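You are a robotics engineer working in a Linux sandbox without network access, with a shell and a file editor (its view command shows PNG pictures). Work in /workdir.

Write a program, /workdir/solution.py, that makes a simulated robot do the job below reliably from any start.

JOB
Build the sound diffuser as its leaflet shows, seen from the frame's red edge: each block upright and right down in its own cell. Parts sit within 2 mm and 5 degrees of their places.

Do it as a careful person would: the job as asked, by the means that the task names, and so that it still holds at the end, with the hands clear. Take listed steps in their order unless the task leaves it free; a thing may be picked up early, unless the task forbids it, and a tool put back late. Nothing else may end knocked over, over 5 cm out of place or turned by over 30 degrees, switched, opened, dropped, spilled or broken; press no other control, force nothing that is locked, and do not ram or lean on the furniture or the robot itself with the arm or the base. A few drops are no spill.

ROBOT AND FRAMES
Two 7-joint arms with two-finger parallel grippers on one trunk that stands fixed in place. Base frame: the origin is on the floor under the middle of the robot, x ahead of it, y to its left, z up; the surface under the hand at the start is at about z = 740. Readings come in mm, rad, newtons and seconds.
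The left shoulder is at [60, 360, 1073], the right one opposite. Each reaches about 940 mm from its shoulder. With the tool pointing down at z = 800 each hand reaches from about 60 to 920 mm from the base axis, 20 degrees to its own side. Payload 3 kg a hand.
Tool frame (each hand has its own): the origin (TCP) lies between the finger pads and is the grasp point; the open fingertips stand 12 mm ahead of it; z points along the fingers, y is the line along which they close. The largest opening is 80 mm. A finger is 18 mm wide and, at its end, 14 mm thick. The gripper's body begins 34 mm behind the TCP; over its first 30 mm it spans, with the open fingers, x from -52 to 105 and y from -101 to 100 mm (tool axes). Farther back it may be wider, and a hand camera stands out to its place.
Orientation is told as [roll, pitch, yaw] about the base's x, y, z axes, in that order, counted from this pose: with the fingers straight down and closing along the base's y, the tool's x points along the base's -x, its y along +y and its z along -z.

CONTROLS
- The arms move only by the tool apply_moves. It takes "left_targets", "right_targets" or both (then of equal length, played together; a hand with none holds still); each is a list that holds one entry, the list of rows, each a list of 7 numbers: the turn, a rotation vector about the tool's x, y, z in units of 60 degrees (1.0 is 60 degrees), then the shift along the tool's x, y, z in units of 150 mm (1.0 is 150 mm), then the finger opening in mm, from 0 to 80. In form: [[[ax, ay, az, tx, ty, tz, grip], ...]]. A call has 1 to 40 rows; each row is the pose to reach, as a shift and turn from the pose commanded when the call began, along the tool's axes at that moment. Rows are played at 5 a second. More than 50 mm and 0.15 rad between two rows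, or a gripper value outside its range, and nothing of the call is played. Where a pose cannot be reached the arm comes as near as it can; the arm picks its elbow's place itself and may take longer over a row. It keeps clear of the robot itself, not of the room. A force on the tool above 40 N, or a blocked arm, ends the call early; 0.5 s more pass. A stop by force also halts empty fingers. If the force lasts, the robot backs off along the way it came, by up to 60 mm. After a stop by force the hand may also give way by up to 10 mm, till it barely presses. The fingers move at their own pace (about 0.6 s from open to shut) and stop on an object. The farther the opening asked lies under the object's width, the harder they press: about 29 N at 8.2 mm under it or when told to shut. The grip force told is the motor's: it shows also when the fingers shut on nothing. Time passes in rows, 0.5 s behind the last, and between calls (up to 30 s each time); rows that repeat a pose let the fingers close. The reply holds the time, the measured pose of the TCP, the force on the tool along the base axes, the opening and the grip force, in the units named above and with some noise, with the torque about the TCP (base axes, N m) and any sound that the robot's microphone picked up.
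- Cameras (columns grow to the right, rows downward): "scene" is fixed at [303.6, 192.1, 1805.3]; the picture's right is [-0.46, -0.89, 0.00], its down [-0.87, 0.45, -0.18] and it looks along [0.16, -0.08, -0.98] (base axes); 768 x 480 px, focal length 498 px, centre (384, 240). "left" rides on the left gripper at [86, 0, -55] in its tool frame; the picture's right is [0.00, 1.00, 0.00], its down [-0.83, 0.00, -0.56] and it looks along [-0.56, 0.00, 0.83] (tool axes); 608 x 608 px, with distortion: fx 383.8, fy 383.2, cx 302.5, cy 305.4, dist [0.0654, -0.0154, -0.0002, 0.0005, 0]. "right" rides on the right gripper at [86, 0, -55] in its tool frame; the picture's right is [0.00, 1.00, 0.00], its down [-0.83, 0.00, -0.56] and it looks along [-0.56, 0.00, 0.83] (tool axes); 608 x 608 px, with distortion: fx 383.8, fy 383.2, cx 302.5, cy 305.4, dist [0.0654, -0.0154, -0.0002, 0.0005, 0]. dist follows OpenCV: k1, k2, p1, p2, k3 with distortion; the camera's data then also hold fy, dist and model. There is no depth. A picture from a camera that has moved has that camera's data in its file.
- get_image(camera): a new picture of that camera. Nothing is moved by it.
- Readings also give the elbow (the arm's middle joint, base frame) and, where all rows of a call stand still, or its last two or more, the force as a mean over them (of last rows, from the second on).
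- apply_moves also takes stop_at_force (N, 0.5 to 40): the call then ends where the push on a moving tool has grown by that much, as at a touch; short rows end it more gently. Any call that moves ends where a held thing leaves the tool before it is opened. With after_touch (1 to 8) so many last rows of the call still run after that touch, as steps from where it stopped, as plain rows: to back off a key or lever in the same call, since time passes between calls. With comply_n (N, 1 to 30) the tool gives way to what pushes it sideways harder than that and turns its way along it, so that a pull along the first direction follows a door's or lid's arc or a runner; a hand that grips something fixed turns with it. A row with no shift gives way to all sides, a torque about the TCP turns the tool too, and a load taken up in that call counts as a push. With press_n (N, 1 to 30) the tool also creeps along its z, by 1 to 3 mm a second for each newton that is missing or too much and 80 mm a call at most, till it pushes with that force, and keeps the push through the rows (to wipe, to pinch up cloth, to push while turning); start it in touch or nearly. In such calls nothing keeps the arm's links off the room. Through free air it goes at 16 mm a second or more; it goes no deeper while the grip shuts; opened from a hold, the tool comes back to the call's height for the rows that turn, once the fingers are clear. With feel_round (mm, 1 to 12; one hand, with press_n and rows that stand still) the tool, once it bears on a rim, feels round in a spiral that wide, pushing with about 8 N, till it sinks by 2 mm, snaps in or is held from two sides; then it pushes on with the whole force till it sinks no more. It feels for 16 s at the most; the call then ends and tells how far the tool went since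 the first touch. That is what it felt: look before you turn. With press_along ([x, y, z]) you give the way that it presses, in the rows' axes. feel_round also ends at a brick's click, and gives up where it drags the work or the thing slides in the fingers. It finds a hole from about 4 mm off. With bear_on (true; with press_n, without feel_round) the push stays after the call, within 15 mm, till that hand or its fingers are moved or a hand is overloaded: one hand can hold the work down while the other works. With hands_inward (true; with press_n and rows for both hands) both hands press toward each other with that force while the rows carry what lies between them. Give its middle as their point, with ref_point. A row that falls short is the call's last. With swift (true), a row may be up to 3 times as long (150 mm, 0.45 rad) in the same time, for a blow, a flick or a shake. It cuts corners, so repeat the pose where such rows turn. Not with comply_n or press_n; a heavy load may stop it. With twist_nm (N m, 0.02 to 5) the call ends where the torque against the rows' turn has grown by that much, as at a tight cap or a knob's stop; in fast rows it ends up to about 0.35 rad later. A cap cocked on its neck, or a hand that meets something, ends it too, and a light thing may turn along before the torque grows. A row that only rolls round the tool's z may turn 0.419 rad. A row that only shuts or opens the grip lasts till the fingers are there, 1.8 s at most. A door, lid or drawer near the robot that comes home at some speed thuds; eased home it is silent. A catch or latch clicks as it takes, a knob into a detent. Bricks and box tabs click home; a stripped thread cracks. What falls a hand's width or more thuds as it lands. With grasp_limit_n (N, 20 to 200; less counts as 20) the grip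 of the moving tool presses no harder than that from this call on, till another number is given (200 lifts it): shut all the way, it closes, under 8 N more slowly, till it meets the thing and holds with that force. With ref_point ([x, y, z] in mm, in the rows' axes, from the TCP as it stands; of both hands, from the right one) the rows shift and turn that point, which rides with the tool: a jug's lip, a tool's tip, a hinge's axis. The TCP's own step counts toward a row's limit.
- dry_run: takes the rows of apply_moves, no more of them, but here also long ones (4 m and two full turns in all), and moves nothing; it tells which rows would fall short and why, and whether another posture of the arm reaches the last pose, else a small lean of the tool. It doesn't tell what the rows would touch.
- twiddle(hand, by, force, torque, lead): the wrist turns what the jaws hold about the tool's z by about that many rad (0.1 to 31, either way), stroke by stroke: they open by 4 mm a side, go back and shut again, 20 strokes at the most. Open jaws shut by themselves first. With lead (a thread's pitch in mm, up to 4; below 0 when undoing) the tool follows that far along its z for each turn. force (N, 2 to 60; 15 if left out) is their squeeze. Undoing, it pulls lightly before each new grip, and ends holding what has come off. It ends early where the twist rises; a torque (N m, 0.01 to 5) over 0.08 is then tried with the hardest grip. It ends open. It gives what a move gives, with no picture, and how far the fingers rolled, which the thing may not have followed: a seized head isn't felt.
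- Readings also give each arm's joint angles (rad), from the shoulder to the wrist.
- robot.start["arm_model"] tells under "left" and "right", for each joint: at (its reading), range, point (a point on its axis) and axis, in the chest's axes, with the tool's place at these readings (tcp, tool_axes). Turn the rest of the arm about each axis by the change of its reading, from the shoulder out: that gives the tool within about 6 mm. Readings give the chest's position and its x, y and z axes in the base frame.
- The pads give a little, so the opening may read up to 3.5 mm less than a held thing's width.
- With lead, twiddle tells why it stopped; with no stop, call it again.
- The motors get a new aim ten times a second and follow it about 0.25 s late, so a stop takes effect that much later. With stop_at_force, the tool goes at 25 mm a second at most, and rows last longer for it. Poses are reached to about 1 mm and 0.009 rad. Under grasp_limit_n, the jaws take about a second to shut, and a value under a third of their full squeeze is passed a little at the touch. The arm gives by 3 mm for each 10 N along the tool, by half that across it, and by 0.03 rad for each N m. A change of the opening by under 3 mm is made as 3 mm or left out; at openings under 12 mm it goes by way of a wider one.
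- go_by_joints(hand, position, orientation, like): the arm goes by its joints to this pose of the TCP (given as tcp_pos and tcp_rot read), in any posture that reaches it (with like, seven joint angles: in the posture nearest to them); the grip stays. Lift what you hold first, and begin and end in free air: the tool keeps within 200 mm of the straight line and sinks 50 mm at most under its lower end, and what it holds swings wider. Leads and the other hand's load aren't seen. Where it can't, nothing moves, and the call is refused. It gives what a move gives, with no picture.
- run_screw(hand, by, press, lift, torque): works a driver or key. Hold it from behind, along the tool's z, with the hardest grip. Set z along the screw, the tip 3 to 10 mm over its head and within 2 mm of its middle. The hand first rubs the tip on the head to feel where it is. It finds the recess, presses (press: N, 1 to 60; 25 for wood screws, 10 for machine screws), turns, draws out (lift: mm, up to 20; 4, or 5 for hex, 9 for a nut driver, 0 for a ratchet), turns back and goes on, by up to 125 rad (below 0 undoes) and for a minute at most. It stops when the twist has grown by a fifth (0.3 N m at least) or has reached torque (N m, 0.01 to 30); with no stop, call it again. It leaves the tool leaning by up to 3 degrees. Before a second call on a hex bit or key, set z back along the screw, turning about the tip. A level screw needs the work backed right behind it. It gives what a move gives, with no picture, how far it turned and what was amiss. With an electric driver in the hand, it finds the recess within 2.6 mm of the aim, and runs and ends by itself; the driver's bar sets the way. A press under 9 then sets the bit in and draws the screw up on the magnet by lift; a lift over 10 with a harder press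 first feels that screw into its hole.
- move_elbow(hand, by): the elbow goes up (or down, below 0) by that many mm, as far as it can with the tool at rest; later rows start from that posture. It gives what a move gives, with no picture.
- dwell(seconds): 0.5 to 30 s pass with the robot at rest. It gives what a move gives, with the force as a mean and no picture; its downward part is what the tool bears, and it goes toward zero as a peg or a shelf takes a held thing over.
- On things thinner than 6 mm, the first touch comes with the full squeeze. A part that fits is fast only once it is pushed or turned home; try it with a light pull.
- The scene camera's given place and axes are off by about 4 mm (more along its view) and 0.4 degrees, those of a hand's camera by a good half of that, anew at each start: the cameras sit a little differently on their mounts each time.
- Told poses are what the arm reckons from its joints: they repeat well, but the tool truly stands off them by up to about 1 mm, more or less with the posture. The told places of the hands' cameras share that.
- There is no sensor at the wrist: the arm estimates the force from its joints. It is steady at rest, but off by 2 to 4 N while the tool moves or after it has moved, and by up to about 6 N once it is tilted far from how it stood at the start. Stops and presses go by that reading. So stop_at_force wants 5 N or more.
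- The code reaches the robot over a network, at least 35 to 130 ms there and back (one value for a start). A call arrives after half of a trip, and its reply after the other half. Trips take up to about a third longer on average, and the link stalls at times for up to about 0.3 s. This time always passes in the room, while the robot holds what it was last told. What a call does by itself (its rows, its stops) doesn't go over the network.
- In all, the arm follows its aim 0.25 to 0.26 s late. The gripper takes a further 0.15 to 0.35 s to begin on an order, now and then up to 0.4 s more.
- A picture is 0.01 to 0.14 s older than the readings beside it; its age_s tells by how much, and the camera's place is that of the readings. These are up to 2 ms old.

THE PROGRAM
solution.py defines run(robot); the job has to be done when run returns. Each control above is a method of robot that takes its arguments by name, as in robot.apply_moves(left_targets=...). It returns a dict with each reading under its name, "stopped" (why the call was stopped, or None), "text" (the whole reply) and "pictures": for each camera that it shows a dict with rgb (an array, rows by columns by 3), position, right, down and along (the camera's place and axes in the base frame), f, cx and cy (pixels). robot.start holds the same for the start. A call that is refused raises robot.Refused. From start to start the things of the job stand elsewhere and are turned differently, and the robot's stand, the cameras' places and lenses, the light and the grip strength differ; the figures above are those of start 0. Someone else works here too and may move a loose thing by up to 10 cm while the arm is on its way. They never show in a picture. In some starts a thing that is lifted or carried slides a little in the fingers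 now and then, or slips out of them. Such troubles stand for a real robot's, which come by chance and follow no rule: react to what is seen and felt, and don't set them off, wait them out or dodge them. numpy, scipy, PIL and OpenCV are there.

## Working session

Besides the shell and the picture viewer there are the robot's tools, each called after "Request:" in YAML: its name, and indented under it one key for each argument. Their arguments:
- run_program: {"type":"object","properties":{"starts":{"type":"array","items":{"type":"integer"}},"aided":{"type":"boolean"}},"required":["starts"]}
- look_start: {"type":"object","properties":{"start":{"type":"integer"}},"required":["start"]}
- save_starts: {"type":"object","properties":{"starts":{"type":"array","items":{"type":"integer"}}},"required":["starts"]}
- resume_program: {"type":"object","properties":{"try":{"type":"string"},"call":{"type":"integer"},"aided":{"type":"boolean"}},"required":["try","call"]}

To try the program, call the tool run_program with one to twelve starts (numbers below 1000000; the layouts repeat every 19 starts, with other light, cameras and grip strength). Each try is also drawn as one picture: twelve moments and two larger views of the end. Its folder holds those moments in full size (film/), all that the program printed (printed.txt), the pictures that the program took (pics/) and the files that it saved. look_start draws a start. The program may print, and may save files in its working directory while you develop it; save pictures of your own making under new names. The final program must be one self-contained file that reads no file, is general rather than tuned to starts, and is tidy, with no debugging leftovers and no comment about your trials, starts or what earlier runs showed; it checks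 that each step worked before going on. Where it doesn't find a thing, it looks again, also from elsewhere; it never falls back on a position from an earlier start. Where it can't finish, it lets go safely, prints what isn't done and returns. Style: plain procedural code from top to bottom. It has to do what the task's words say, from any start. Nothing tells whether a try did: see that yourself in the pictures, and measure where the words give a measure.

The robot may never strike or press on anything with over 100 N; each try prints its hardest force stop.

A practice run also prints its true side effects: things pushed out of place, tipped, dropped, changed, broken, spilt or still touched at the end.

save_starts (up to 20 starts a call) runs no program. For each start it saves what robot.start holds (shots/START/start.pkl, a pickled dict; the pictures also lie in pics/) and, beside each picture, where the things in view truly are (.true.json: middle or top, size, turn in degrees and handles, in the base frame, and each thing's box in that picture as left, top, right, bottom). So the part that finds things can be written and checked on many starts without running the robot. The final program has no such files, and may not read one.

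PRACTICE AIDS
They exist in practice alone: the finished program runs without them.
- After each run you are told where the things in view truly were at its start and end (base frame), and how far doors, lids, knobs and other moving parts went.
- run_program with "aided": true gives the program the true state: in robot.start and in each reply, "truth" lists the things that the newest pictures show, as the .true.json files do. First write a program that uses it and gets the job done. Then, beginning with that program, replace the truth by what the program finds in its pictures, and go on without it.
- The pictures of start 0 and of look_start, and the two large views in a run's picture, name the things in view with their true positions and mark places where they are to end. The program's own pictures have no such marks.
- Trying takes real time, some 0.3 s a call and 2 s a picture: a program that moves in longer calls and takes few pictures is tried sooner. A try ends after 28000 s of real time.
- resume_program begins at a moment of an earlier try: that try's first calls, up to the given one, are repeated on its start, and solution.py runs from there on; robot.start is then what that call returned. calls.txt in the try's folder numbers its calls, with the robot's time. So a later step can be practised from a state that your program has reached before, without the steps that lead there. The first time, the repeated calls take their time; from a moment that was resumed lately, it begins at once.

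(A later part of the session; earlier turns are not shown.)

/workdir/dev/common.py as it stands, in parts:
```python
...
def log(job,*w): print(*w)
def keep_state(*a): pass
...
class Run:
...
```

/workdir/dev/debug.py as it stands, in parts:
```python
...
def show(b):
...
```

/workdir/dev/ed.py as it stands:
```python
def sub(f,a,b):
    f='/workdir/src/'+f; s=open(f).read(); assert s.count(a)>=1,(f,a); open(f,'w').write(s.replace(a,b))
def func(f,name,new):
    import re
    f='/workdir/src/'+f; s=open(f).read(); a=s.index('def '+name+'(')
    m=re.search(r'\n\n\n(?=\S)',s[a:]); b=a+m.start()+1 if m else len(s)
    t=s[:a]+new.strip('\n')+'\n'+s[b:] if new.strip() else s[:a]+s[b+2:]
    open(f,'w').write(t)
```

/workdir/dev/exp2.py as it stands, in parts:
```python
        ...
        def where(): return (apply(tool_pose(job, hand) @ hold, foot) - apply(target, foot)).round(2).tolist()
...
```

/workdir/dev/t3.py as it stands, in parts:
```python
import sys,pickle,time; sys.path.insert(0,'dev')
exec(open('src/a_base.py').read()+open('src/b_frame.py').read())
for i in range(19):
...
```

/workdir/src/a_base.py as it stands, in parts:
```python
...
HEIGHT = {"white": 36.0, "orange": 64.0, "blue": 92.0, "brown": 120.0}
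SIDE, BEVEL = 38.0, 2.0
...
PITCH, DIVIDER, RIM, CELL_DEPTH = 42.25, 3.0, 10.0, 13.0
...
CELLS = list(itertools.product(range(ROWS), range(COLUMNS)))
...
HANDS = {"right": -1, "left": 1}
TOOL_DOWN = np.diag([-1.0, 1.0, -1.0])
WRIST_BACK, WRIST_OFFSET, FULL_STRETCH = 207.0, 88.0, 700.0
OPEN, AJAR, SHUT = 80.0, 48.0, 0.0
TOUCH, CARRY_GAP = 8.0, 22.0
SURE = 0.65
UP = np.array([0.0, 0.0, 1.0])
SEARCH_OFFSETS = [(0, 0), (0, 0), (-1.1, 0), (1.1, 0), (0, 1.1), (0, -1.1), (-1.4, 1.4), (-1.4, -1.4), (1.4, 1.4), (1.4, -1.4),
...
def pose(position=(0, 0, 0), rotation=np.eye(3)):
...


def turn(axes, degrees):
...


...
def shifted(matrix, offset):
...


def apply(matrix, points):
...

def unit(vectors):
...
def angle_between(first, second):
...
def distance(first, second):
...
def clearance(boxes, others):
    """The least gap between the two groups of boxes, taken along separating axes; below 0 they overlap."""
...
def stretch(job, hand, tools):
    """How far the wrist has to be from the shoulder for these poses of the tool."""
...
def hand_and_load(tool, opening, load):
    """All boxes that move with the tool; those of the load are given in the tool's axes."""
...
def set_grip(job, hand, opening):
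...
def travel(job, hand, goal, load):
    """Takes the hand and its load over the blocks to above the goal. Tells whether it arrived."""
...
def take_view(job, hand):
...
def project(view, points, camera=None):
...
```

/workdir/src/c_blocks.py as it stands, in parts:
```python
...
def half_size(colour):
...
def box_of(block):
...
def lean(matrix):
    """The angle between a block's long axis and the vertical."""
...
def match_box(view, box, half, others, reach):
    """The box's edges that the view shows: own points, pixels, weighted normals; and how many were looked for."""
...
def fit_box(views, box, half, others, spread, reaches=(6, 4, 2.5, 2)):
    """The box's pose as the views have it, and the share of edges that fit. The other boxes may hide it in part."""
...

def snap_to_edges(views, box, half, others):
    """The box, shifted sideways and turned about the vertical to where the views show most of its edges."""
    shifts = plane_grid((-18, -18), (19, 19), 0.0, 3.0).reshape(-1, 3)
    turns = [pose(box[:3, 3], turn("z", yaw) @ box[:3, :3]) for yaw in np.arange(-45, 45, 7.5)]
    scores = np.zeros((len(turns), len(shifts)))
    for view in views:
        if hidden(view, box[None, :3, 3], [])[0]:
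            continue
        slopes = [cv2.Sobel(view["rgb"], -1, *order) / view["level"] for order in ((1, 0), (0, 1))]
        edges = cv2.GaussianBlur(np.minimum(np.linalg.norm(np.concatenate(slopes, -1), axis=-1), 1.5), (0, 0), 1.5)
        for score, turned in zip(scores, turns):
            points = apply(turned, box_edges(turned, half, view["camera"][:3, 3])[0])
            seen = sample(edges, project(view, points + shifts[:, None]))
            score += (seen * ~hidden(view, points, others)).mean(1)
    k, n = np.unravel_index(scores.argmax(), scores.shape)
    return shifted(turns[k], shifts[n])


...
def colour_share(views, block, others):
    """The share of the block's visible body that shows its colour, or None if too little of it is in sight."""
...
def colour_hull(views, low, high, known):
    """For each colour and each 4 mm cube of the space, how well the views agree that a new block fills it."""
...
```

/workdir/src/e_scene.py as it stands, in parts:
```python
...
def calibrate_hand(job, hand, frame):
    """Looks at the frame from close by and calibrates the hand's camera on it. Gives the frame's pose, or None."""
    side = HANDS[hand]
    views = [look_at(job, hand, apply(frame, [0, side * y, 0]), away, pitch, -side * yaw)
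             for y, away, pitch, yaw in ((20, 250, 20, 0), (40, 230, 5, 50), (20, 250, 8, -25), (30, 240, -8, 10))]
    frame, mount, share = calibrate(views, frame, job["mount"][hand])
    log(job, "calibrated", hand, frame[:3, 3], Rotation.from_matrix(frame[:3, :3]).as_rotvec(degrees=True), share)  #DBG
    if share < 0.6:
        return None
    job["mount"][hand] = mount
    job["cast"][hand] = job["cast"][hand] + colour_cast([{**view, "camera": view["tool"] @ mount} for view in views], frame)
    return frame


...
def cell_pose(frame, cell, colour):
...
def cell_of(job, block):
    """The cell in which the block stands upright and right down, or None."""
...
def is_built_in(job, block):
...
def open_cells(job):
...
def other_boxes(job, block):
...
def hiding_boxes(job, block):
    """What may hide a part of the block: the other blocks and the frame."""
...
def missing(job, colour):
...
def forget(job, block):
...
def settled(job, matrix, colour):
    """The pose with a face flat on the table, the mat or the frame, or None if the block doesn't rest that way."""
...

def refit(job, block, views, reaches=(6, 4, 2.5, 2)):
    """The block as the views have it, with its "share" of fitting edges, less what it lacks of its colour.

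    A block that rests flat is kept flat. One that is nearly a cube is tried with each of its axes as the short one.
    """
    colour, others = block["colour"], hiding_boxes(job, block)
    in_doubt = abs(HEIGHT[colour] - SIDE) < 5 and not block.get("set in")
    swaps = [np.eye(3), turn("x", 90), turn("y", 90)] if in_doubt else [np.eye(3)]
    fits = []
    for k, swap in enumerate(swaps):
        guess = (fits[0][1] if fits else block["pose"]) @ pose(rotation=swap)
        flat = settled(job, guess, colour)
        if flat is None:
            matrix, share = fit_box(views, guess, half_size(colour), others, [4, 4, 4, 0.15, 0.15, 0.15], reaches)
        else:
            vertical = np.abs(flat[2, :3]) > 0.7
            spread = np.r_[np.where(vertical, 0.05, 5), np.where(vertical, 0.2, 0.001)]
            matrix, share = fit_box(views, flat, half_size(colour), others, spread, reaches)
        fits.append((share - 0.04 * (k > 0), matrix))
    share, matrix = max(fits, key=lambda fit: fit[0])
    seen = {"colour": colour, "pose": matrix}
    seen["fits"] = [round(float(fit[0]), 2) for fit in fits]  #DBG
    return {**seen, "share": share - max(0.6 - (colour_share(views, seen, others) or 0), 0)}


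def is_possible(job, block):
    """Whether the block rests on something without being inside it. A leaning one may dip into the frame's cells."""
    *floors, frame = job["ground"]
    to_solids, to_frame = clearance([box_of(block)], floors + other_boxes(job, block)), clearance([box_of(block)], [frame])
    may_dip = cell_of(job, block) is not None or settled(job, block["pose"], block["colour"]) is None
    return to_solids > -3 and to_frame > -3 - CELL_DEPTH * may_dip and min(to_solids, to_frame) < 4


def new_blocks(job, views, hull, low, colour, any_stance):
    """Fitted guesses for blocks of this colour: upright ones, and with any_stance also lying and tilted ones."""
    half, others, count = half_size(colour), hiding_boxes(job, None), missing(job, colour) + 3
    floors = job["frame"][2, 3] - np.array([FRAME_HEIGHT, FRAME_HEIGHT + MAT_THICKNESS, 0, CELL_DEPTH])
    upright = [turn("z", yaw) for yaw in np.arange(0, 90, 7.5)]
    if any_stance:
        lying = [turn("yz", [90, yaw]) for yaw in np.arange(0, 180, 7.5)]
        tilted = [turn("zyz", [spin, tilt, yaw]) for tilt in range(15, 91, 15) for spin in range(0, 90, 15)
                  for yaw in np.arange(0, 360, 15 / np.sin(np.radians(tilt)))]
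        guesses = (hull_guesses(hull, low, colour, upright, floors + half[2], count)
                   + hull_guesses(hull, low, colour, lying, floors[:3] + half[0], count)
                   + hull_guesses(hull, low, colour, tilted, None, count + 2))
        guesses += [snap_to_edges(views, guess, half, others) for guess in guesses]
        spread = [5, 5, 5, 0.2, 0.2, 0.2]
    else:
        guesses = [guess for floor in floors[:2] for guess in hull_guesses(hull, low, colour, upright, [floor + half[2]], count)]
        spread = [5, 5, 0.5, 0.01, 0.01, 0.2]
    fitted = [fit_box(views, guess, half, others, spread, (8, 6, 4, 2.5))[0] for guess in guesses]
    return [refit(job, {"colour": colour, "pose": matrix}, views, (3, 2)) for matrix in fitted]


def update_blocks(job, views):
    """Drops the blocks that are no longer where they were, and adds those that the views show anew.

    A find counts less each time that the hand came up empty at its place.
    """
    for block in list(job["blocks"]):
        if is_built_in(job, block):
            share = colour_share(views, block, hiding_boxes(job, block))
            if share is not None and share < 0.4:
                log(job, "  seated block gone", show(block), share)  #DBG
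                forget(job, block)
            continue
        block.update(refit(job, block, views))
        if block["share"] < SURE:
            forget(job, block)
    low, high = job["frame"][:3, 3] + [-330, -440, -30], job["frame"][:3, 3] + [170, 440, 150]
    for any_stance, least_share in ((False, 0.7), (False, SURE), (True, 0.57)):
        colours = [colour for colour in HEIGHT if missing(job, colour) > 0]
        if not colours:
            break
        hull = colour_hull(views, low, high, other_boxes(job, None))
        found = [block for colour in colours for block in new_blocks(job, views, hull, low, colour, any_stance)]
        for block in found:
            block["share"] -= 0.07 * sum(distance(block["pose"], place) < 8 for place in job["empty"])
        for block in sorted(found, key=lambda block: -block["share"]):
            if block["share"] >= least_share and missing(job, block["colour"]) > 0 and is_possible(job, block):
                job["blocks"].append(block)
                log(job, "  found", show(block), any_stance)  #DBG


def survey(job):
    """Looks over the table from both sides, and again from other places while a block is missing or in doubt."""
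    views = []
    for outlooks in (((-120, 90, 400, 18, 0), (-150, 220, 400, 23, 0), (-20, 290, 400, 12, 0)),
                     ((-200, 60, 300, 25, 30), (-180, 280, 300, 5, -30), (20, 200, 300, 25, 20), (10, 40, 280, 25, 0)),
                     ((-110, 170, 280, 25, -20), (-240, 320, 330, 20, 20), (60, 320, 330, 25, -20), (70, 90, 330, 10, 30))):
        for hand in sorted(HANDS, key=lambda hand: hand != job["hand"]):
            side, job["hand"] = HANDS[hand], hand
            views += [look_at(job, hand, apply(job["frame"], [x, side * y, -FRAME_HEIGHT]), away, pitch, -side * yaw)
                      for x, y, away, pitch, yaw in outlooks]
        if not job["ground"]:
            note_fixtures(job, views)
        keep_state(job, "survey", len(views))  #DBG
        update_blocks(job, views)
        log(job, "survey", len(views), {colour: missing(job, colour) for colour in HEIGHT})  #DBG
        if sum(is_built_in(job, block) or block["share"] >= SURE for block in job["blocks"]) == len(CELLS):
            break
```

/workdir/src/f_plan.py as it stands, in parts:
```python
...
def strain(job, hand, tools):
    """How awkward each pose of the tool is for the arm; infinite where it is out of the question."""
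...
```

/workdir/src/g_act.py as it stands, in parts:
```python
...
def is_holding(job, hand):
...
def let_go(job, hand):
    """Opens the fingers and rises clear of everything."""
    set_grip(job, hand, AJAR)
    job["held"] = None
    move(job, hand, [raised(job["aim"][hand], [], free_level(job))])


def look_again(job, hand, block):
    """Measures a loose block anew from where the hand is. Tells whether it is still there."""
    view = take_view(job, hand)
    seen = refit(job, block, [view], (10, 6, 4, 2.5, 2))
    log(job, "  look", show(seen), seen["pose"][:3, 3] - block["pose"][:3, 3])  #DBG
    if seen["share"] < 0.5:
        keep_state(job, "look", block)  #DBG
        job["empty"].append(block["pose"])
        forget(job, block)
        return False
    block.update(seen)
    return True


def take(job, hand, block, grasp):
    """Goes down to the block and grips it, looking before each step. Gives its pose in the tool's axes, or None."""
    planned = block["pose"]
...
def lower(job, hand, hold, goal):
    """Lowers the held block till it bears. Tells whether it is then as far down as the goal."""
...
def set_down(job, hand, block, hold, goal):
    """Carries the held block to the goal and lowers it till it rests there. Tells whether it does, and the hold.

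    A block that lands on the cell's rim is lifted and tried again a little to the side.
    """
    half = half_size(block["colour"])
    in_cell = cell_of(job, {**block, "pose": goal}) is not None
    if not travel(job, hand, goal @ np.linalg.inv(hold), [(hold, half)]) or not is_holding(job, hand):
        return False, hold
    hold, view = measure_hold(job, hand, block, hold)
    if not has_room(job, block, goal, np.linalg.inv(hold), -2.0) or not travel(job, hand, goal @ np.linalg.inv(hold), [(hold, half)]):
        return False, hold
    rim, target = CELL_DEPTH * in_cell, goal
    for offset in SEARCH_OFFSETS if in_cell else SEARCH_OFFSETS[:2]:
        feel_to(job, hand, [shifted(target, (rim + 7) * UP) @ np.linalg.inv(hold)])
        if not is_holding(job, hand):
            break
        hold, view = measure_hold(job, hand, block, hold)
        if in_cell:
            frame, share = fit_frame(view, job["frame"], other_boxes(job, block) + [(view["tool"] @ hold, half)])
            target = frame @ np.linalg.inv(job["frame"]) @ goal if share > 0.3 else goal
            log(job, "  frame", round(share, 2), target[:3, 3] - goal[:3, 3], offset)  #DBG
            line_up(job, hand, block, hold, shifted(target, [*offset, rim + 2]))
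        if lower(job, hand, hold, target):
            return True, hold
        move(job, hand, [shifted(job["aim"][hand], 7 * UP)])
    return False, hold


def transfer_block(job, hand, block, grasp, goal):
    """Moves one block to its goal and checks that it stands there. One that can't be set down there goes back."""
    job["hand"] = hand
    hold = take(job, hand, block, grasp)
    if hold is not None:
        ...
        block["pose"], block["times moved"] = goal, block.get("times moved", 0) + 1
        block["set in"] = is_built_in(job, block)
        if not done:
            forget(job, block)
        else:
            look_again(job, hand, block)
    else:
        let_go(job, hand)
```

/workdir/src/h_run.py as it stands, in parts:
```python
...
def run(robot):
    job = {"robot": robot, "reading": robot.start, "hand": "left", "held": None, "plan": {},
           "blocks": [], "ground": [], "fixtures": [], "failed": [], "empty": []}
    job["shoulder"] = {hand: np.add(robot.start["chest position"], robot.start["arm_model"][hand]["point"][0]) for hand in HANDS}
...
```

```bash
cd /workdir/dev && cat > e.py <<'E'
from ed import *
func('a_base.py','look_at','''
def outlook(job, hand, target, away, pitch, yaw):
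    """The tool's pose for a view of the target from that far away. At the pitch PLUMB the view is from straight above."""
    rotation = turn("yz", [pitch, yaw]) @ TOOL_DOWN
    return pose(target - rotation @ (job["mount"][hand][:3, 3] + away * turn("y", -PLUMB) @ UP), rotation)


def look_at(job, hand, *aspect):
    """Takes a view from an outlook, with the hand drawn in to the arm's reach."""
    tool = outlook(job, hand, *aspect)
    while stretch(job, hand, tool) > FULL_STRETCH - 20:
        tool = shifted(tool, 10 * unit(job["shoulder"][hand] - tool[:3, 3]))
    job["hand"], job["grip"][hand] = hand, OPEN
    travel(job, hand, tool, [])
    return take_view(job, hand)
''')
sub('a_base.py','SURE = 0.65\n','PLUMB = 23.0\nSURE = 0.7\n')
sub('c_blocks.py','''def snap_to_edges(''','''def short_axis(view, box, half, others):
    """Which axis of a near cube is its short one, from the sides of its top face in a view from straight above."""
    own, pixels, normals, _ = match_box(view, box, half, others, 7)
    vertical = np.abs(box[2, :3]).argmax()
    on_top = own[:, vertical] * np.sign(box[2, vertical]) > half[vertical] - 3
    sides = 2 * half
    for axis, sign in itertools.product(set(range(3)) - {vertical}, (-1, 1)):
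        edge = on_top & (sign * own[:, axis] > half[axis] - 3)
        if edge.any():
            model, wider = (project(view, apply(box, own[edge] + step * sign * np.eye(3)[axis])) for step in (0, 1))
            sides[axis] += np.median(((pixels[edge] - model) * normals[edge]).sum(1) / ((wider - model) * normals[edge]).sum(1))
    sides[vertical] = np.delete(sides, vertical).max() - 1
    return sides.argmin(), sides  #DBG
    return sides.argmin()


def snap_to_edges(''')
func('e_scene.py','refit','''
def refit(job, block, views, reaches=(6, 4, 2.5, 2)):
    """The block as the views have it, with its "share" of fitting edges, less what it lacks of its colour.

    A block that rests flat is kept flat.
    """
    colour, others = block["colour"], hiding_boxes(job, block)
    start, spread = settled(job, block["pose"], colour), [4, 4, 4, 0.15, 0.15, 0.15]
    if start is None:
        start = block["pose"]
    else:
        vertical = np.abs(start[2, :3]) > 0.7
        spread = np.r_[np.where(vertical, 0.05, 5), np.where(vertical, 0.2, 0.001)]
    matrix, share = fit_box(views, start, half_size(colour), others, spread, reaches)
    seen = {"colour": colour, "pose": matrix}
    return {**seen, "share": share - max(0.6 - (colour_share(views, seen, others) or 0), 0)}


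def is_near_cube(block):
    return abs(HEIGHT[block["colour"]] - SIDE) < 5


def look_from_above(job, block):
    """Looks straight down on a block to confirm it, and to see which way up a near cube is. Tells whether it is there."""
    def awkwardness(choice):
        hand, *aspect = choice
        tool = outlook(job, hand, *aspect)
        is_clear = clearance(hand_and_load(tool, OPEN, []), job["fixtures"]) > 20
        return not is_clear, min(strain(job, hand, tool), 100) + 2 * (hand != job["hand"]) + aspect[1] / 20

    view = look_at(job, *min(itertools.product(HANDS, [block["pose"][:3, 3]], (220, 300, 380), [PLUMB], (0, -50, 50, -100, 100)), key=awkwardness))
    seen = refit(job, block, [view])
    if is_near_cube(block):
        axis = short_axis(view, *box_of(seen), hiding_boxes(job, block))
        axis, sides = axis  #DBG
        log(job, "  sides", sides, axis)  #DBG
        seen = refit(job, {**block, "pose": seen["pose"] @ pose(rotation=np.roll(np.eye(3), 2 - axis, 1))}, [view])
    log(job, "  above", show(seen), seen["pose"][:3, 3] - block["pose"][:3, 3])  #DBG
    if seen["share"] > 0.55 and is_near_cube(block):
        block["pose"] = seen["pose"]
    return seen["share"] > 0.55
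''')
func('e_scene.py','is_possible','''
def is_possible(job, block):
    """Whether the block rests on something without being inside it. It may dip into the frame if it leans or is in a cell."""
    *floors, frame = job["ground"]
    to_solids, to_frame = clearance([box_of(block)], floors + other_boxes(job, block)), clearance([box_of(block)], [frame])
    in_cell = any(distance(block["pose"], cell_pose(job["frame"], cell, block["colour"])) < 4 for cell in CELLS)
    may_dip = in_cell or settled(job, block["pose"], block["colour"]) is None
    return to_solids > -3 and to_frame > -3 - CELL_DEPTH * may_dip and min(to_solids, to_frame) < 4
''')
sub('e_scene.py','''        guesses += [snap_to_edges(views, guess, half, others) for guess in guesses]
''','''        guesses += [snap_to_edges(views, guess, half, others) for guess in guesses]
        guesses += [cell_pose(job["frame"], cell, colour) for cell in open_cells(job)]
''')
sub('e_scene.py','missing(job, colour) + 3','missing(job, colour) + (7 if any_stance else 3)')
sub('e_scene.py','tilted, None, count + 2)','tilted, None, count)')
func('e_scene.py','update_blocks','''
def update_blocks(job, views):
    """Drops the blocks that are no longer where they were, and adds those that the views show anew."""
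    for block in list(job["blocks"]):
        if is_built_in(job, block):
            share = colour_share(views, block, hiding_boxes(job, block))
            log(job, "  seated", block["colour"], cell_of(job, block), share, refit(job, block, views)["share"])  #DBG
            if share is not None and share < 0.4:
                log(job, "  seated block gone", show(block), share)  #DBG
                forget(job, block)
            continue
        block.update(refit(job, block, views))
        if block["share"] < 0.6:
            forget(job, block)
    low, high = job["frame"][:3, 3] + [-330, -440, -30], job["frame"][:3, 3] + [170, 440, 150]
    refuted = []
    for any_stance, least_share in ((False, SURE), (False, 0.6), (True, 0.55)):
        colours = [colour for colour in HEIGHT if missing(job, colour) > 0]
        if not colours:
            break
        hull = colour_hull(views, low, high, other_boxes(job, None))
        found = [block for colour in colours for block in new_blocks(job, views, hull, low, colour, any_stance)]
        for block in sorted(found, key=lambda block: (is_near_cube(block), -block["share"])):
            if (block["share"] < least_share or missing(job, block["colour"]) <= 0 or not is_possible(job, block)
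                    or any(distance(block["pose"], place) < 5 and angle_between(block["pose"], place) < 10 for place in refuted)):
                continue
            if (block["share"] >= SURE and not is_near_cube(block)) or look_from_above(job, block):
                job["blocks"].append(block)
                log(job, "  found", show(block), any_stance)  #DBG
            else:
                refuted.append(block["pose"])
''')
sub('e_scene.py','''        if sum(is_built_in(job, block) or block["share"] >= SURE for block in job["blocks"]) == len(CELLS):
            break''','''        if len(job["blocks"]) == len(CELLS):
            break''')
sub('e_scene.py','while a block is missing or in doubt.','while a block is missing.')
sub('e_scene.py','''            side, job["hand"] = HANDS[hand], hand
''','''            side = HANDS[hand]
''')
func('g_act.py','look_again','''
def look_again(job, hand, block):
    """Measures a block anew from where the hand is. Tells whether it is still there, as far as can be seen."""
    view = take_view(job, hand)
    if colour_share([view], block, hiding_boxes(job, block)) is None:
        log(job, "  hidden")  #DBG
        return True
    seen = refit(job, block, [view], (10, 6, 4, 2.5, 2))
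    log(job, "  look", show(seen), seen["pose"][:3, 3] - block["pose"][:3, 3])  #DBG
    if seen["share"] < 0.45:
        keep_state(job, "look", block)  #DBG
        forget(job, block)
        return False
    block.update(seen)
    return True
''')
sub('g_act.py','''            job["empty"].append(block["pose"])
''','')
sub('h_run.py',', "empty": []}','}')
sub('g_act.py','''    """Opens the fingers and rises clear of everything."""
    set_grip(job, hand, AJAR)
''','''    """Opens the fingers, unless they have shut on nothing, and rises clear of everything."""
    if job["reading"][hand + "_grip_width"] > 5:
        set_grip(job, hand, AJAR)
''')
sub('g_act.py','''        if lower(job, hand, hold, target):
            return True, hold
''','''        if not is_holding(job, hand):
            break
        if lower(job, hand, hold, target):
            return True, hold
''')
sub('g_act.py','''        block["set in"] = is_built_in(job, block)
        if not done:
            forget(job, block)
        else:
            look_again(job, hand, block)
''','''        if not done:
            forget(job, block)
        elif look_again(job, hand, block) and is_near_cube(block) and lean(origin) > 4:
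            look_from_above(job, block)
''')
E
python3 e.py && ./build.sh && cat > t21.py <<'E'
from common import *
for d in sorted(glob.glob('/workdir/runs/017_start*')):
    R=Run(os.path.basename(d))
    for tag,n,job,more in R.states:
        if tag!='nadir': continue
        b=more[0]; b=min(job['blocks'],key=lambda o:distance(o['pose'],b['pose'])); v=R.view(n); others=hiding_boxes(job,b)
        out=[]
        for r in range(3):
            b['pose']=b['pose']@pose(rotation=np.roll(np.eye(3),1,1))
            s=refit(job,b,[v]); ax,sides=short_axis(v,*box_of(s),others)
            s2=refit(job,{**b,'pose':s['pose']@pose(rotation=np.roll(np.eye(3),2-ax,1))},[v]) if 0 else s['pose']@pose(rotation=np.roll(np.eye(3),2-ax,1))
            out.append((round(lean(s2)),np.abs(s2[:2,2]).round(1).tolist(),np.delete(sides,np.abs(s['pose'][2,:3]).argmax()).round(1).tolist()))
        print(os.path.basename(d)[9:],out)
E
python3 t21.py
```

```text
1272 solution.py
0 [(0, [0.0, 0.0], [37.8, 37.9]), (0, [0.0, 0.0], [38.0, 37.8]), (0, [0.0, 0.0], [38.2, 38.3])]
0 [(0, [0.0, 0.0], [38.0, 37.9]), (0, [0.0, 0.0], [37.9, 38.0]), (0, [0.0, 0.0], [38.3, 38.3])]
0 [(0, [0.0, 0.0], [37.9, 37.9]), (0, [0.0, 0.0], [37.9, 37.9]), (0, [0.0, 0.0], [38.3, 38.3])]
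0 [(90, [1.0, 0.2], [35.6, 37.8]), (90, [1.0, 0.2], [38.0, 36.0]), (90, [1.0, 0.2], [37.8, 35.7])]
19 [(0, [0.0, 0.0], [37.7, 37.7]), (0, [0.0, 0.0], [37.7, 37.7]), (0, [0.0, 0.0], [38.1, 38.2])]
19 [(0, [0.0, 0.0], [37.9, 37.9]), (0, [0.0, 0.0], [37.8, 37.9]), (0, [0.0, 0.0], [38.3, 38.2])]
19 [(0, [0.0, 0.0], [38.0, 37.9]), (0, [0.0, 0.0], [37.9, 38.0]), (0, [0.0, 0.0], [38.4, 38.3])]
19 [(90, [1.0, 0.1], [35.6, 37.5]), (90, [1.0, 0.2], [37.9, 35.9]), (90, [1.0, 0.2], [37.6, 35.6])]
2 [(0, [0.0, 0.0], [38.3, 38.1]), (0, [0.0, 0.0], [38.1, 38.3]), (0, [0.0, 0.0], [38.7, 38.4])]
2 [(0, [0.0, 0.0], [38.2, 38.1]), (0, [0.0, 0.0], [38.1, 38.1]), (0, [0.0, 0.0], [38.6, 38.4])]
2 [(0, [0.0, 0.0], [37.9, 37.9]), (0, [0.0, 0.0], [37.9, 37.8]), (0, [0.0, 0.0], [38.2, 38.2])]
2 [(0, [0.0, 0.0], [37.1, 37.1]), (0, [0.0, 0.0], [37.1, 37.3]), (0, [0.0, 0.0], [37.5, 37.4])]
3 [(0, [0.0, 0.0], [37.8, 37.6]), (0, [0.0, 0.0], [37.6, 37.8]), (0, [0.0, 0.0], [38.1, 37.9])]
3 [(0, [0.0, 0.0], [37.8, 37.7]), (0, [0.0, 0.0], [37.7, 37.9]), (0, [0.0, 0.0], [38.2, 38.1])]
3 [(0, [0.0, 0.0], [37.8, 37.9]), (0, [0.0, 0.0], [38.0, 37.8]), (0, [0.0, 0.0], [38.2, 38.3])]
3 [(0, [0.0, 0.0], [37.5, 37.4]), (0, [0.0, 0.0], [37.5, 37.5]), (0, [0.0, 0.0], [37.9, 37.8])]
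7 [(0, [0.0, 0.0], [37.7, 37.5]), (0, [0.0, 0.0], [37.6, 37.8]), (0, [0.0, 0.0], [38.1, 37.9])]
7 [(0, [0.0, 0.0], [37.8, 37.7]), (0, [0.0, 0.0], [37.7, 37.8]), (0, [0.0, 0.0], [38.3, 38.1])]
7 [(0, [0.0, 0.0], [37.4, 37.2]), (0, [0.0, 0.0], [37.3, 37.4]), (0, [0.0, 0.0], [37.7, 37.8])]
7 [(0, [0.0, 0.0], [37.6, 37.6]), (0, [0.0, 0.0], [37.5, 37.7]), (0, [0.0, 0.0], [38.0, 37.9])]
9 [(0, [0.0, 0.0], [37.9, 37.8]), (0, [0.0, 0.0], [37.8, 38.0]), (0, [0.0, 0.0], [38.3, 38.2])]
9 [(0, [0.0, 0.0], [38.0, 37.9]), (0, [0.0, 0.0], [37.9, 38.0]), (0, [0.0, 0.0], [38.3, 38.3])]
9 [(0, [0.0, 0.0], [37.5, 37.6]), (0, [0.0, 0.0], [37.6, 37.5]), (0, [0.0, 0.0], [37.9, 37.9])]
9 [(25, [0.4, 0.0], [37.9, 38.4]), (71, [0.9, 0.0], [36.2, 37.5]), (23, [0.4, 0.0], [38.3, 38.0])]
```

Request:
run_program:
  starts: [0,7,12,13,14,15]

```text
start 0: the program ran to its end; ended at 796 s after 484 calls; force stops 0; side effects: none; picture: runs/018_start0/film.png
truly, at the start (base frame, mm): white diffuser block middle [392.0, 38.0, 768.0], turned 67.0 degrees; white diffuser block middle [366.0, -120.0, 768.0], turned -175.0 degrees; white diffuser block middle [301.0, 287.0, 759.0], turned 81.0 degrees; white diffuser block middle [386.0, -228.0, 768.0], turned -90.0 degrees; orange diffuser block middle [386.0, 168.0, 782.0], turned -87.0 degrees; orange diffuser block middle [386.0, -302.0, 782.0], turned -93.0 degrees; orange diffuser block middle [461.0, 242.0, 782.0], turned -90.0 degrees; orange diffuser block middle [462.0, -205.0, 782.0], turned 127.0 degrees; orange diffuser block middle [461.0, 168.0, 782.0], turned -94.0 degrees; blue diffuser block middle [461.0, -302.0, 796.0], turned -90.0 degrees; blue diffuser block middle [536.0, 242.0, 796.0], turned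 -87.0 degrees; blue diffuser block middle [536.0, -228.0, 796.0], turned -94.0 degrees; blue diffuser block middle [536.0, 168.0, 796.0], turned -90.0 degrees; blue diffuser block middle [536.0, -302.0, 796.0], turned -87.0 degrees; brown diffuser block middle [611.0, 242.0, 810.0], turned -94.0 degrees; brown diffuser block middle [611.0, -228.0, 810.0], turned -90.0 degrees
truly, at the end (base frame, mm): white diffuser block middle [566.0, -8.0, 777.0], turned 0.0 degrees; white diffuser block middle [524.0, -51.0, 777.0], turned -180.0 degrees; white diffuser block middle [609.0, 33.0, 777.0], turned -90.0 degrees; white diffuser block middle [609.0, -136.0, 777.0], turned -180.0 degrees; orange diffuser block middle [609.0, -51.0, 791.0], turned -90.0 degrees; orange diffuser block middle [566.0, -135.0, 791.0], turned -180.0 degrees; orange diffuser block middle [525.0, -93.0, 791.0], turned -90.0 degrees; orange diffuser block middle [566.0, 76.0, 791.0], turned -90.0 degrees; orange diffuser block middle [524.0, 33.0, 791.0], turned -90.0 degrees; blue diffuser block middle [609.0, -93.0, 805.0], turned -91.0 degrees; blue diffuser block middle [609.0, 75.0, 805.0], turned 0.0 degrees; blue diffuser block middle [567.0, -50.0, 805.0], turned -90.0 degrees; blue diffuser block middle [524.0, -8.0, 805.0], turned -90.0 degrees; blue diffuser block middle [524.0, -136.0, 805.0], turned -90.0 degrees; brown diffuser block middle [524.0, 76.0, 819.0], turned -91.0 degrees; brown diffuser block middle [609.0, -8.0, 819.0], turned -90.0 degrees
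The diffuser is built.

start 7: the program ran to its end; ended at 681 s after 460 calls; force stops 0; side effects: none; picture: runs/018_start7/film.png
truly, at the start (base frame, mm): white diffuser block middle [386.0, -15.0, 768.0], turned -90.0 degrees; white diffuser block middle [386.0, -245.0, 768.0], turned -87.0 degrees; white diffuser block middle [365.0, 154.0, 768.0], turned -116.0 degrees; white diffuser block middle [386.0, -328.0, 768.0], turned -90.0 degrees; orange diffuser block middle [386.0, 68.0, 782.0], turned -87.0 degrees; orange diffuser block middle [355.0, -412.0, 782.0], turned -127.0 degrees; orange diffuser block middle [461.0, 142.0, 782.0], turned -90.0 degrees; orange diffuser block middle [450.0, -305.0, 782.0], turned -45.0 degrees; orange diffuser block middle [461.0, 68.0, 782.0], turned -94.0 degrees; blue diffuser block middle [461.0, -402.0, 796.0], turned -90.0 degrees; blue diffuser block middle [536.0, 142.0, 796.0], turned -87.0 degrees; blue diffuser block middle [536.0, -328.0, 796.0], turned -94.0 degrees; blue diffuser block middle [533.0, 51.0, 796.0], turned 83.0 degrees; blue diffuser block middle [536.0, -402.0, 796.0], turned -87.0 degrees; brown diffuser block middle [611.0, 142.0, 810.0], turned -94.0 degrees; brown diffuser block middle [611.0, -328.0, 810.0], turned -90.0 degrees
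truly, at the end (base frame, mm): white diffuser block middle [566.0, -109.0, 777.0], turned -90.0 degrees; white diffuser block middle [525.0, -151.0, 777.0], turned -90.0 degrees; white diffuser block middle [608.0, -67.0, 777.0], turned 0.0 degrees; white diffuser block middle [609.0, -236.0, 777.0], turned 180.0 degrees; orange diffuser block middle [609.0, -151.0, 791.0], turned -90.0 degrees; orange diffuser block middle [567.0, -236.0, 791.0], turned -180.0 degrees; orange diffuser block middle [566.0, -24.0, 791.0], turned 0.0 degrees; orange diffuser block middle [524.0, -193.0, 791.0], turned 1.0 degrees; orange diffuser block middle [524.0, -67.0, 791.0], turned 180.0 degrees; blue diffuser block middle [608.0, -193.0, 805.0], turned -90.0 degrees; blue diffuser block middle [608.0, -25.0, 805.0], turned -90.0 degrees; blue diffuser block middle [566.0, -151.0, 805.0], turned -89.0 degrees; blue diffuser block middle [524.0, -109.0, 805.0], turned 89.0 degrees; blue diffuser block middle [524.0, -236.0, 805.0], turned -90.0 degrees; brown diffuser block middle [524.0, -24.0, 819.0], turned -90.0 degrees; brown diffuser block middle [608.0, -109.0, 819.0], turned -90.0 degrees
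The diffuser is built.

start 12: the program ran to its end; ended at 424 s after 244 calls; force stops 0; side effects: none; picture: runs/018_start12/film.png
truly, at the start (base frame, mm): white diffuser block middle [478.0, 54.0, 768.0], turned 11.0 degrees; white diffuser block middle [467.0, -160.0, 768.0], turned -43.0 degrees; white diffuser block middle [459.0, 196.0, 768.0], turned 108.0 degrees; white diffuser block middle [486.0, -278.0, 768.0], turned -90.0 degrees; orange diffuser block middle [486.0, 118.0, 782.0], turned -87.0 degrees; orange diffuser block middle [486.0, -352.0, 782.0], turned -94.0 degrees; orange diffuser block middle [561.0, 192.0, 782.0], turned -90.0 degrees; orange diffuser block middle [561.0, -278.0, 782.0], turned -87.0 degrees; orange diffuser block middle [561.0, 118.0, 782.0], turned -94.0 degrees; blue diffuser block middle [561.0, -352.0, 796.0], turned -90.0 degrees; blue diffuser block middle [636.0, 192.0, 796.0], turned -87.0 degrees; blue diffuser block middle [636.0, -278.0, 796.0], turned -94.0 degrees; blue diffuser block middle [636.0, 118.0, 796.0], turned -90.0 degrees; blue diffuser block middle [636.0, -352.0, 796.0], turned -87.0 degrees; brown diffuser block middle [711.0, 192.0, 810.0], turned -94.0 degrees; brown diffuser block middle [711.0, -278.0, 810.0], turned -90.0 degrees
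truly, at the end (base frame, mm): white diffuser block middle [666.0, -59.0, 777.0], turned -90.0 degrees; white diffuser block middle [624.0, -101.0, 777.0], turned 0.0 degrees; white diffuser block middle [706.0, -17.0, 790.0], turned 67.0 degrees; white diffuser block middle [708.0, -185.0, 777.0], turned 0.0 degrees; orange diffuser block middle [486.0, 118.0, 782.0], turned -87.0 degrees; orange diffuser block middle [486.0, -352.0, 782.0], turned -94.0 degrees; orange diffuser block middle [561.0, 192.0, 782.0], turned -90.0 degrees; orange diffuser block middle [561.0, -278.0, 782.0], turned -87.0 degrees; orange diffuser block middle [561.0, 118.0, 782.0], turned -94.0 degrees; blue diffuser block middle [561.0, -352.0, 796.0], turned -90.0 degrees; blue diffuser block middle [636.0, 192.0, 796.0], turned -87.0 degrees; blue diffuser block middle [636.0, -278.0, 796.0], turned -94.0 degrees; blue diffuser block middle [476.0, -187.0, 796.0], turned -90.0 degrees; blue diffuser block middle [636.0, -352.0, 796.0], turned -87.0 degrees; brown diffuser block middle [711.0, 192.0, 810.0], turned -94.0 degrees; brown diffuser block middle [711.0, -278.0, 810.0], turned -90.0 degrees
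Not finished: no white block was found that a hand can take and set in. Cells still to fill, as (row from the red edge, column from the right): [(0, 0), (0, 1), (0, 3), (0, 4), (0, 5), (1, 0), (1, 1), (1, 2), (1, 4), (1, 5), (2, 1), (2, 2), (2, 3), (2, 4), (2, 5)]

start 13: the program ran to its end; ended at 637 s after 398 calls; force stops 0; side effects: none; picture: runs/018_start13/film.png
truly, at the start (base frame, mm): white diffuser block middle [447.0, -23.0, 768.0], turned -75.0 degrees; white diffuser block middle [450.0, -187.0, 768.0], turned 114.0 degrees; white diffuser block middle [436.0, 142.0, 768.0], turned -93.0 degrees; white diffuser block middle [436.0, -328.0, 768.0], turned -90.0 degrees; orange diffuser block middle [436.0, 68.0, 782.0], turned -87.0 degrees; orange diffuser block middle [436.0, -402.0, 782.0], turned -93.0 degrees; orange diffuser block middle [511.0, 142.0, 782.0], turned -90.0 degrees; orange diffuser block middle [507.0, -295.0, 782.0], turned -97.0 degrees; orange diffuser block middle [511.0, 68.0, 782.0], turned -94.0 degrees; blue diffuser block middle [511.0, -402.0, 796.0], turned -90.0 degrees; blue diffuser block middle [586.0, 142.0, 796.0], turned -87.0 degrees; blue diffuser block middle [586.0, -328.0, 796.0], turned -94.0 degrees; blue diffuser block middle [586.0, 68.0, 796.0], turned -90.0 degrees; blue diffuser block middle [586.0, -402.0, 796.0], turned -87.0 degrees; brown diffuser block middle [661.0, 142.0, 810.0], turned -94.0 degrees; brown diffuser block middle [661.0, -303.0, 810.0], turned 163.0 degrees
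truly, at the end (base frame, mm): white diffuser block middle [617.0, -108.0, 777.0], turned -180.0 degrees; white diffuser block middle [659.0, -66.0, 777.0], turned -90.0 degrees; white diffuser block middle [659.0, -236.0, 777.0], turned -90.0 degrees; orange diffuser block middle [574.0, -194.0, 791.0], turned -90.0 degrees; orange diffuser block middle [616.0, -24.0, 791.0], turned 0.0 degrees; orange diffuser block middle [617.0, -235.0, 791.0], turned -180.0 degrees; orange diffuser block middle [574.0, -67.0, 791.0], turned -90.0 degrees; blue diffuser block middle [659.0, -193.0, 805.0], turned -90.0 degrees; blue diffuser block middle [658.0, -24.0, 805.0], turned -90.0 degrees; blue diffuser block middle [574.0, -109.0, 805.0], turned -90.0 degrees; blue diffuser block middle [574.0, -236.0, 805.0], turned -90.0 degrees; brown diffuser block middle [574.0, -25.0, 819.0], turned -91.0 degrees; brown diffuser block middle [659.0, -109.0, 819.0], turned -180.0 degrees; brown diffuser block middle [616.0, -66.0, 819.0], turned -91.0 degrees; brown diffuser block middle [617.0, -193.0, 819.0], turned -90.0 degrees; folded teal t-shirt middle [565.0, -629.0, 769.0], turned -89.0 degrees
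The diffuser is built.

start 14: the program ran to its end; ended at 596 s after 367 calls; force stops 0; side effects: none; picture: runs/018_start14/film.png
truly, at the start (base frame, mm): white diffuser block middle [369.0, 3.0, 768.0], turned -41.0 degrees; white diffuser block middle [372.0, -144.0, 768.0], turned -130.0 degrees; white diffuser block middle [365.0, 194.0, 768.0], turned 172.0 degrees; white diffuser block middle [386.0, -278.0, 768.0], turned -90.0 degrees; orange diffuser block middle [386.0, 118.0, 782.0], turned -87.0 degrees; orange diffuser block middle [368.0, -363.0, 782.0], turned -106.0 degrees; orange diffuser block middle [461.0, 192.0, 782.0], turned -90.0 degrees; orange diffuser block middle [461.0, -278.0, 782.0], turned -87.0 degrees; orange diffuser block middle [461.0, 118.0, 782.0], turned -94.0 degrees; blue diffuser block middle [461.0, -352.0, 796.0], turned -90.0 degrees; blue diffuser block middle [536.0, 192.0, 796.0], turned -87.0 degrees; blue diffuser block middle [536.0, -278.0, 796.0], turned -94.0 degrees; blue diffuser block middle [536.0, 118.0, 796.0], turned -90.0 degrees; blue diffuser block middle [536.0, -352.0, 796.0], turned -87.0 degrees; brown diffuser block middle [607.0, 224.0, 810.0], turned -42.0 degrees; brown diffuser block middle [611.0, -278.0, 810.0], turned -90.0 degrees
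truly, at the end (base frame, mm): white diffuser block middle [566.0, -59.0, 777.0], turned -90.0 degrees; white diffuser block middle [525.0, -100.0, 777.0], turned -90.0 degrees; white diffuser block middle [609.0, -16.0, 777.0], turned -180.0 degrees; white diffuser block middle [608.0, -186.0, 777.0], turned -180.0 degrees; orange diffuser block middle [609.0, -101.0, 791.0], turned -90.0 degrees; orange diffuser block middle [525.0, -143.0, 791.0], turned -90.0 degrees; orange diffuser block middle [567.0, 26.0, 791.0], turned 0.0 degrees; orange diffuser block middle [567.0, -185.0, 791.0], turned -90.0 degrees; orange diffuser block middle [524.0, -17.0, 791.0], turned -90.0 degrees; blue diffuser block middle [525.0, -186.0, 805.0], turned -90.0 degrees; blue diffuser block middle [609.0, 25.0, 805.0], turned -91.0 degrees; blue diffuser block middle [567.0, -100.0, 805.0], turned -90.0 degrees; blue diffuser block middle [524.0, -59.0, 805.0], turned -90.0 degrees; blue diffuser block middle [608.0, -143.0, 805.0], turned -90.0 degrees; brown diffuser block middle [525.0, 26.0, 819.0], turned 0.0 degrees; brown diffuser block middle [609.0, -59.0, 819.0], turned -90.0 degrees
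The diffuser is built.

start 15: the program ran to its end; ended at 745 s after 472 calls; force stops 0; side effects: none; picture: runs/018_start15/film.png
truly, at the start (base frame, mm): white diffuser block middle [436.0, 35.0, 768.0], turned -90.0 degrees; white diffuser block middle [408.0, -197.0, 768.0], turned 16.0 degrees; white diffuser block middle [413.0, 210.0, 768.0], turned 163.0 degrees; white diffuser block middle [436.0, -278.0, 768.0], turned -90.0 degrees; orange diffuser block middle [423.0, 104.0, 782.0], turned 115.0 degrees; orange diffuser block middle [436.0, -352.0, 782.0], turned -93.0 degrees; orange diffuser block middle [511.0, 192.0, 782.0], turned -90.0 degrees; orange diffuser block middle [511.0, -278.0, 782.0], turned -87.0 degrees; orange diffuser block middle [515.0, 96.0, 782.0], turned -130.0 degrees; blue diffuser block middle [511.0, -352.0, 796.0], turned -90.0 degrees; blue diffuser block middle [581.0, 215.0, 796.0], turned 107.0 degrees; blue diffuser block middle [586.0, -278.0, 796.0], turned -94.0 degrees; blue diffuser block middle [586.0, 118.0, 796.0], turned -90.0 degrees; blue diffuser block middle [586.0, -352.0, 796.0], turned -87.0 degrees; brown diffuser block middle [661.0, 192.0, 810.0], turned -94.0 degrees; brown diffuser block middle [661.0, -278.0, 810.0], turned -90.0 degrees
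truly, at the end (base frame, mm): white diffuser block middle [616.0, -59.0, 777.0], turned -180.0 degrees; white diffuser block middle [574.0, -101.0, 777.0], turned 1.0 degrees; white diffuser block middle [659.0, -16.0, 777.0], turned 180.0 degrees; white diffuser block middle [658.0, -185.0, 777.0], turned 0.0 degrees; orange diffuser block middle [574.0, -17.0, 791.0], turned 90.0 degrees; orange diffuser block middle [574.0, -143.0, 791.0], turned -90.0 degrees; orange diffuser block middle [616.0, 26.0, 791.0], turned 0.0 degrees; orange diffuser block middle [616.0, -185.0, 791.0], turned -90.0 degrees; orange diffuser block middle [658.0, -100.0, 791.0], turned 180.0 degrees; blue diffuser block middle [574.0, -186.0, 805.0], turned -90.0 degrees; blue diffuser block middle [659.0, 26.0, 805.0], turned 90.0 degrees; blue diffuser block middle [617.0, -100.0, 805.0], turned -90.0 degrees; blue diffuser block middle [574.0, -58.0, 805.0], turned -89.0 degrees; blue diffuser block middle [658.0, -143.0, 805.0], turned -90.0 degrees; brown diffuser block middle [574.0, 26.0, 819.0], turned -90.0 degrees; brown diffuser block middle [659.0, -58.0, 819.0], turned -90.0 degrees
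The diffuser is built.
```

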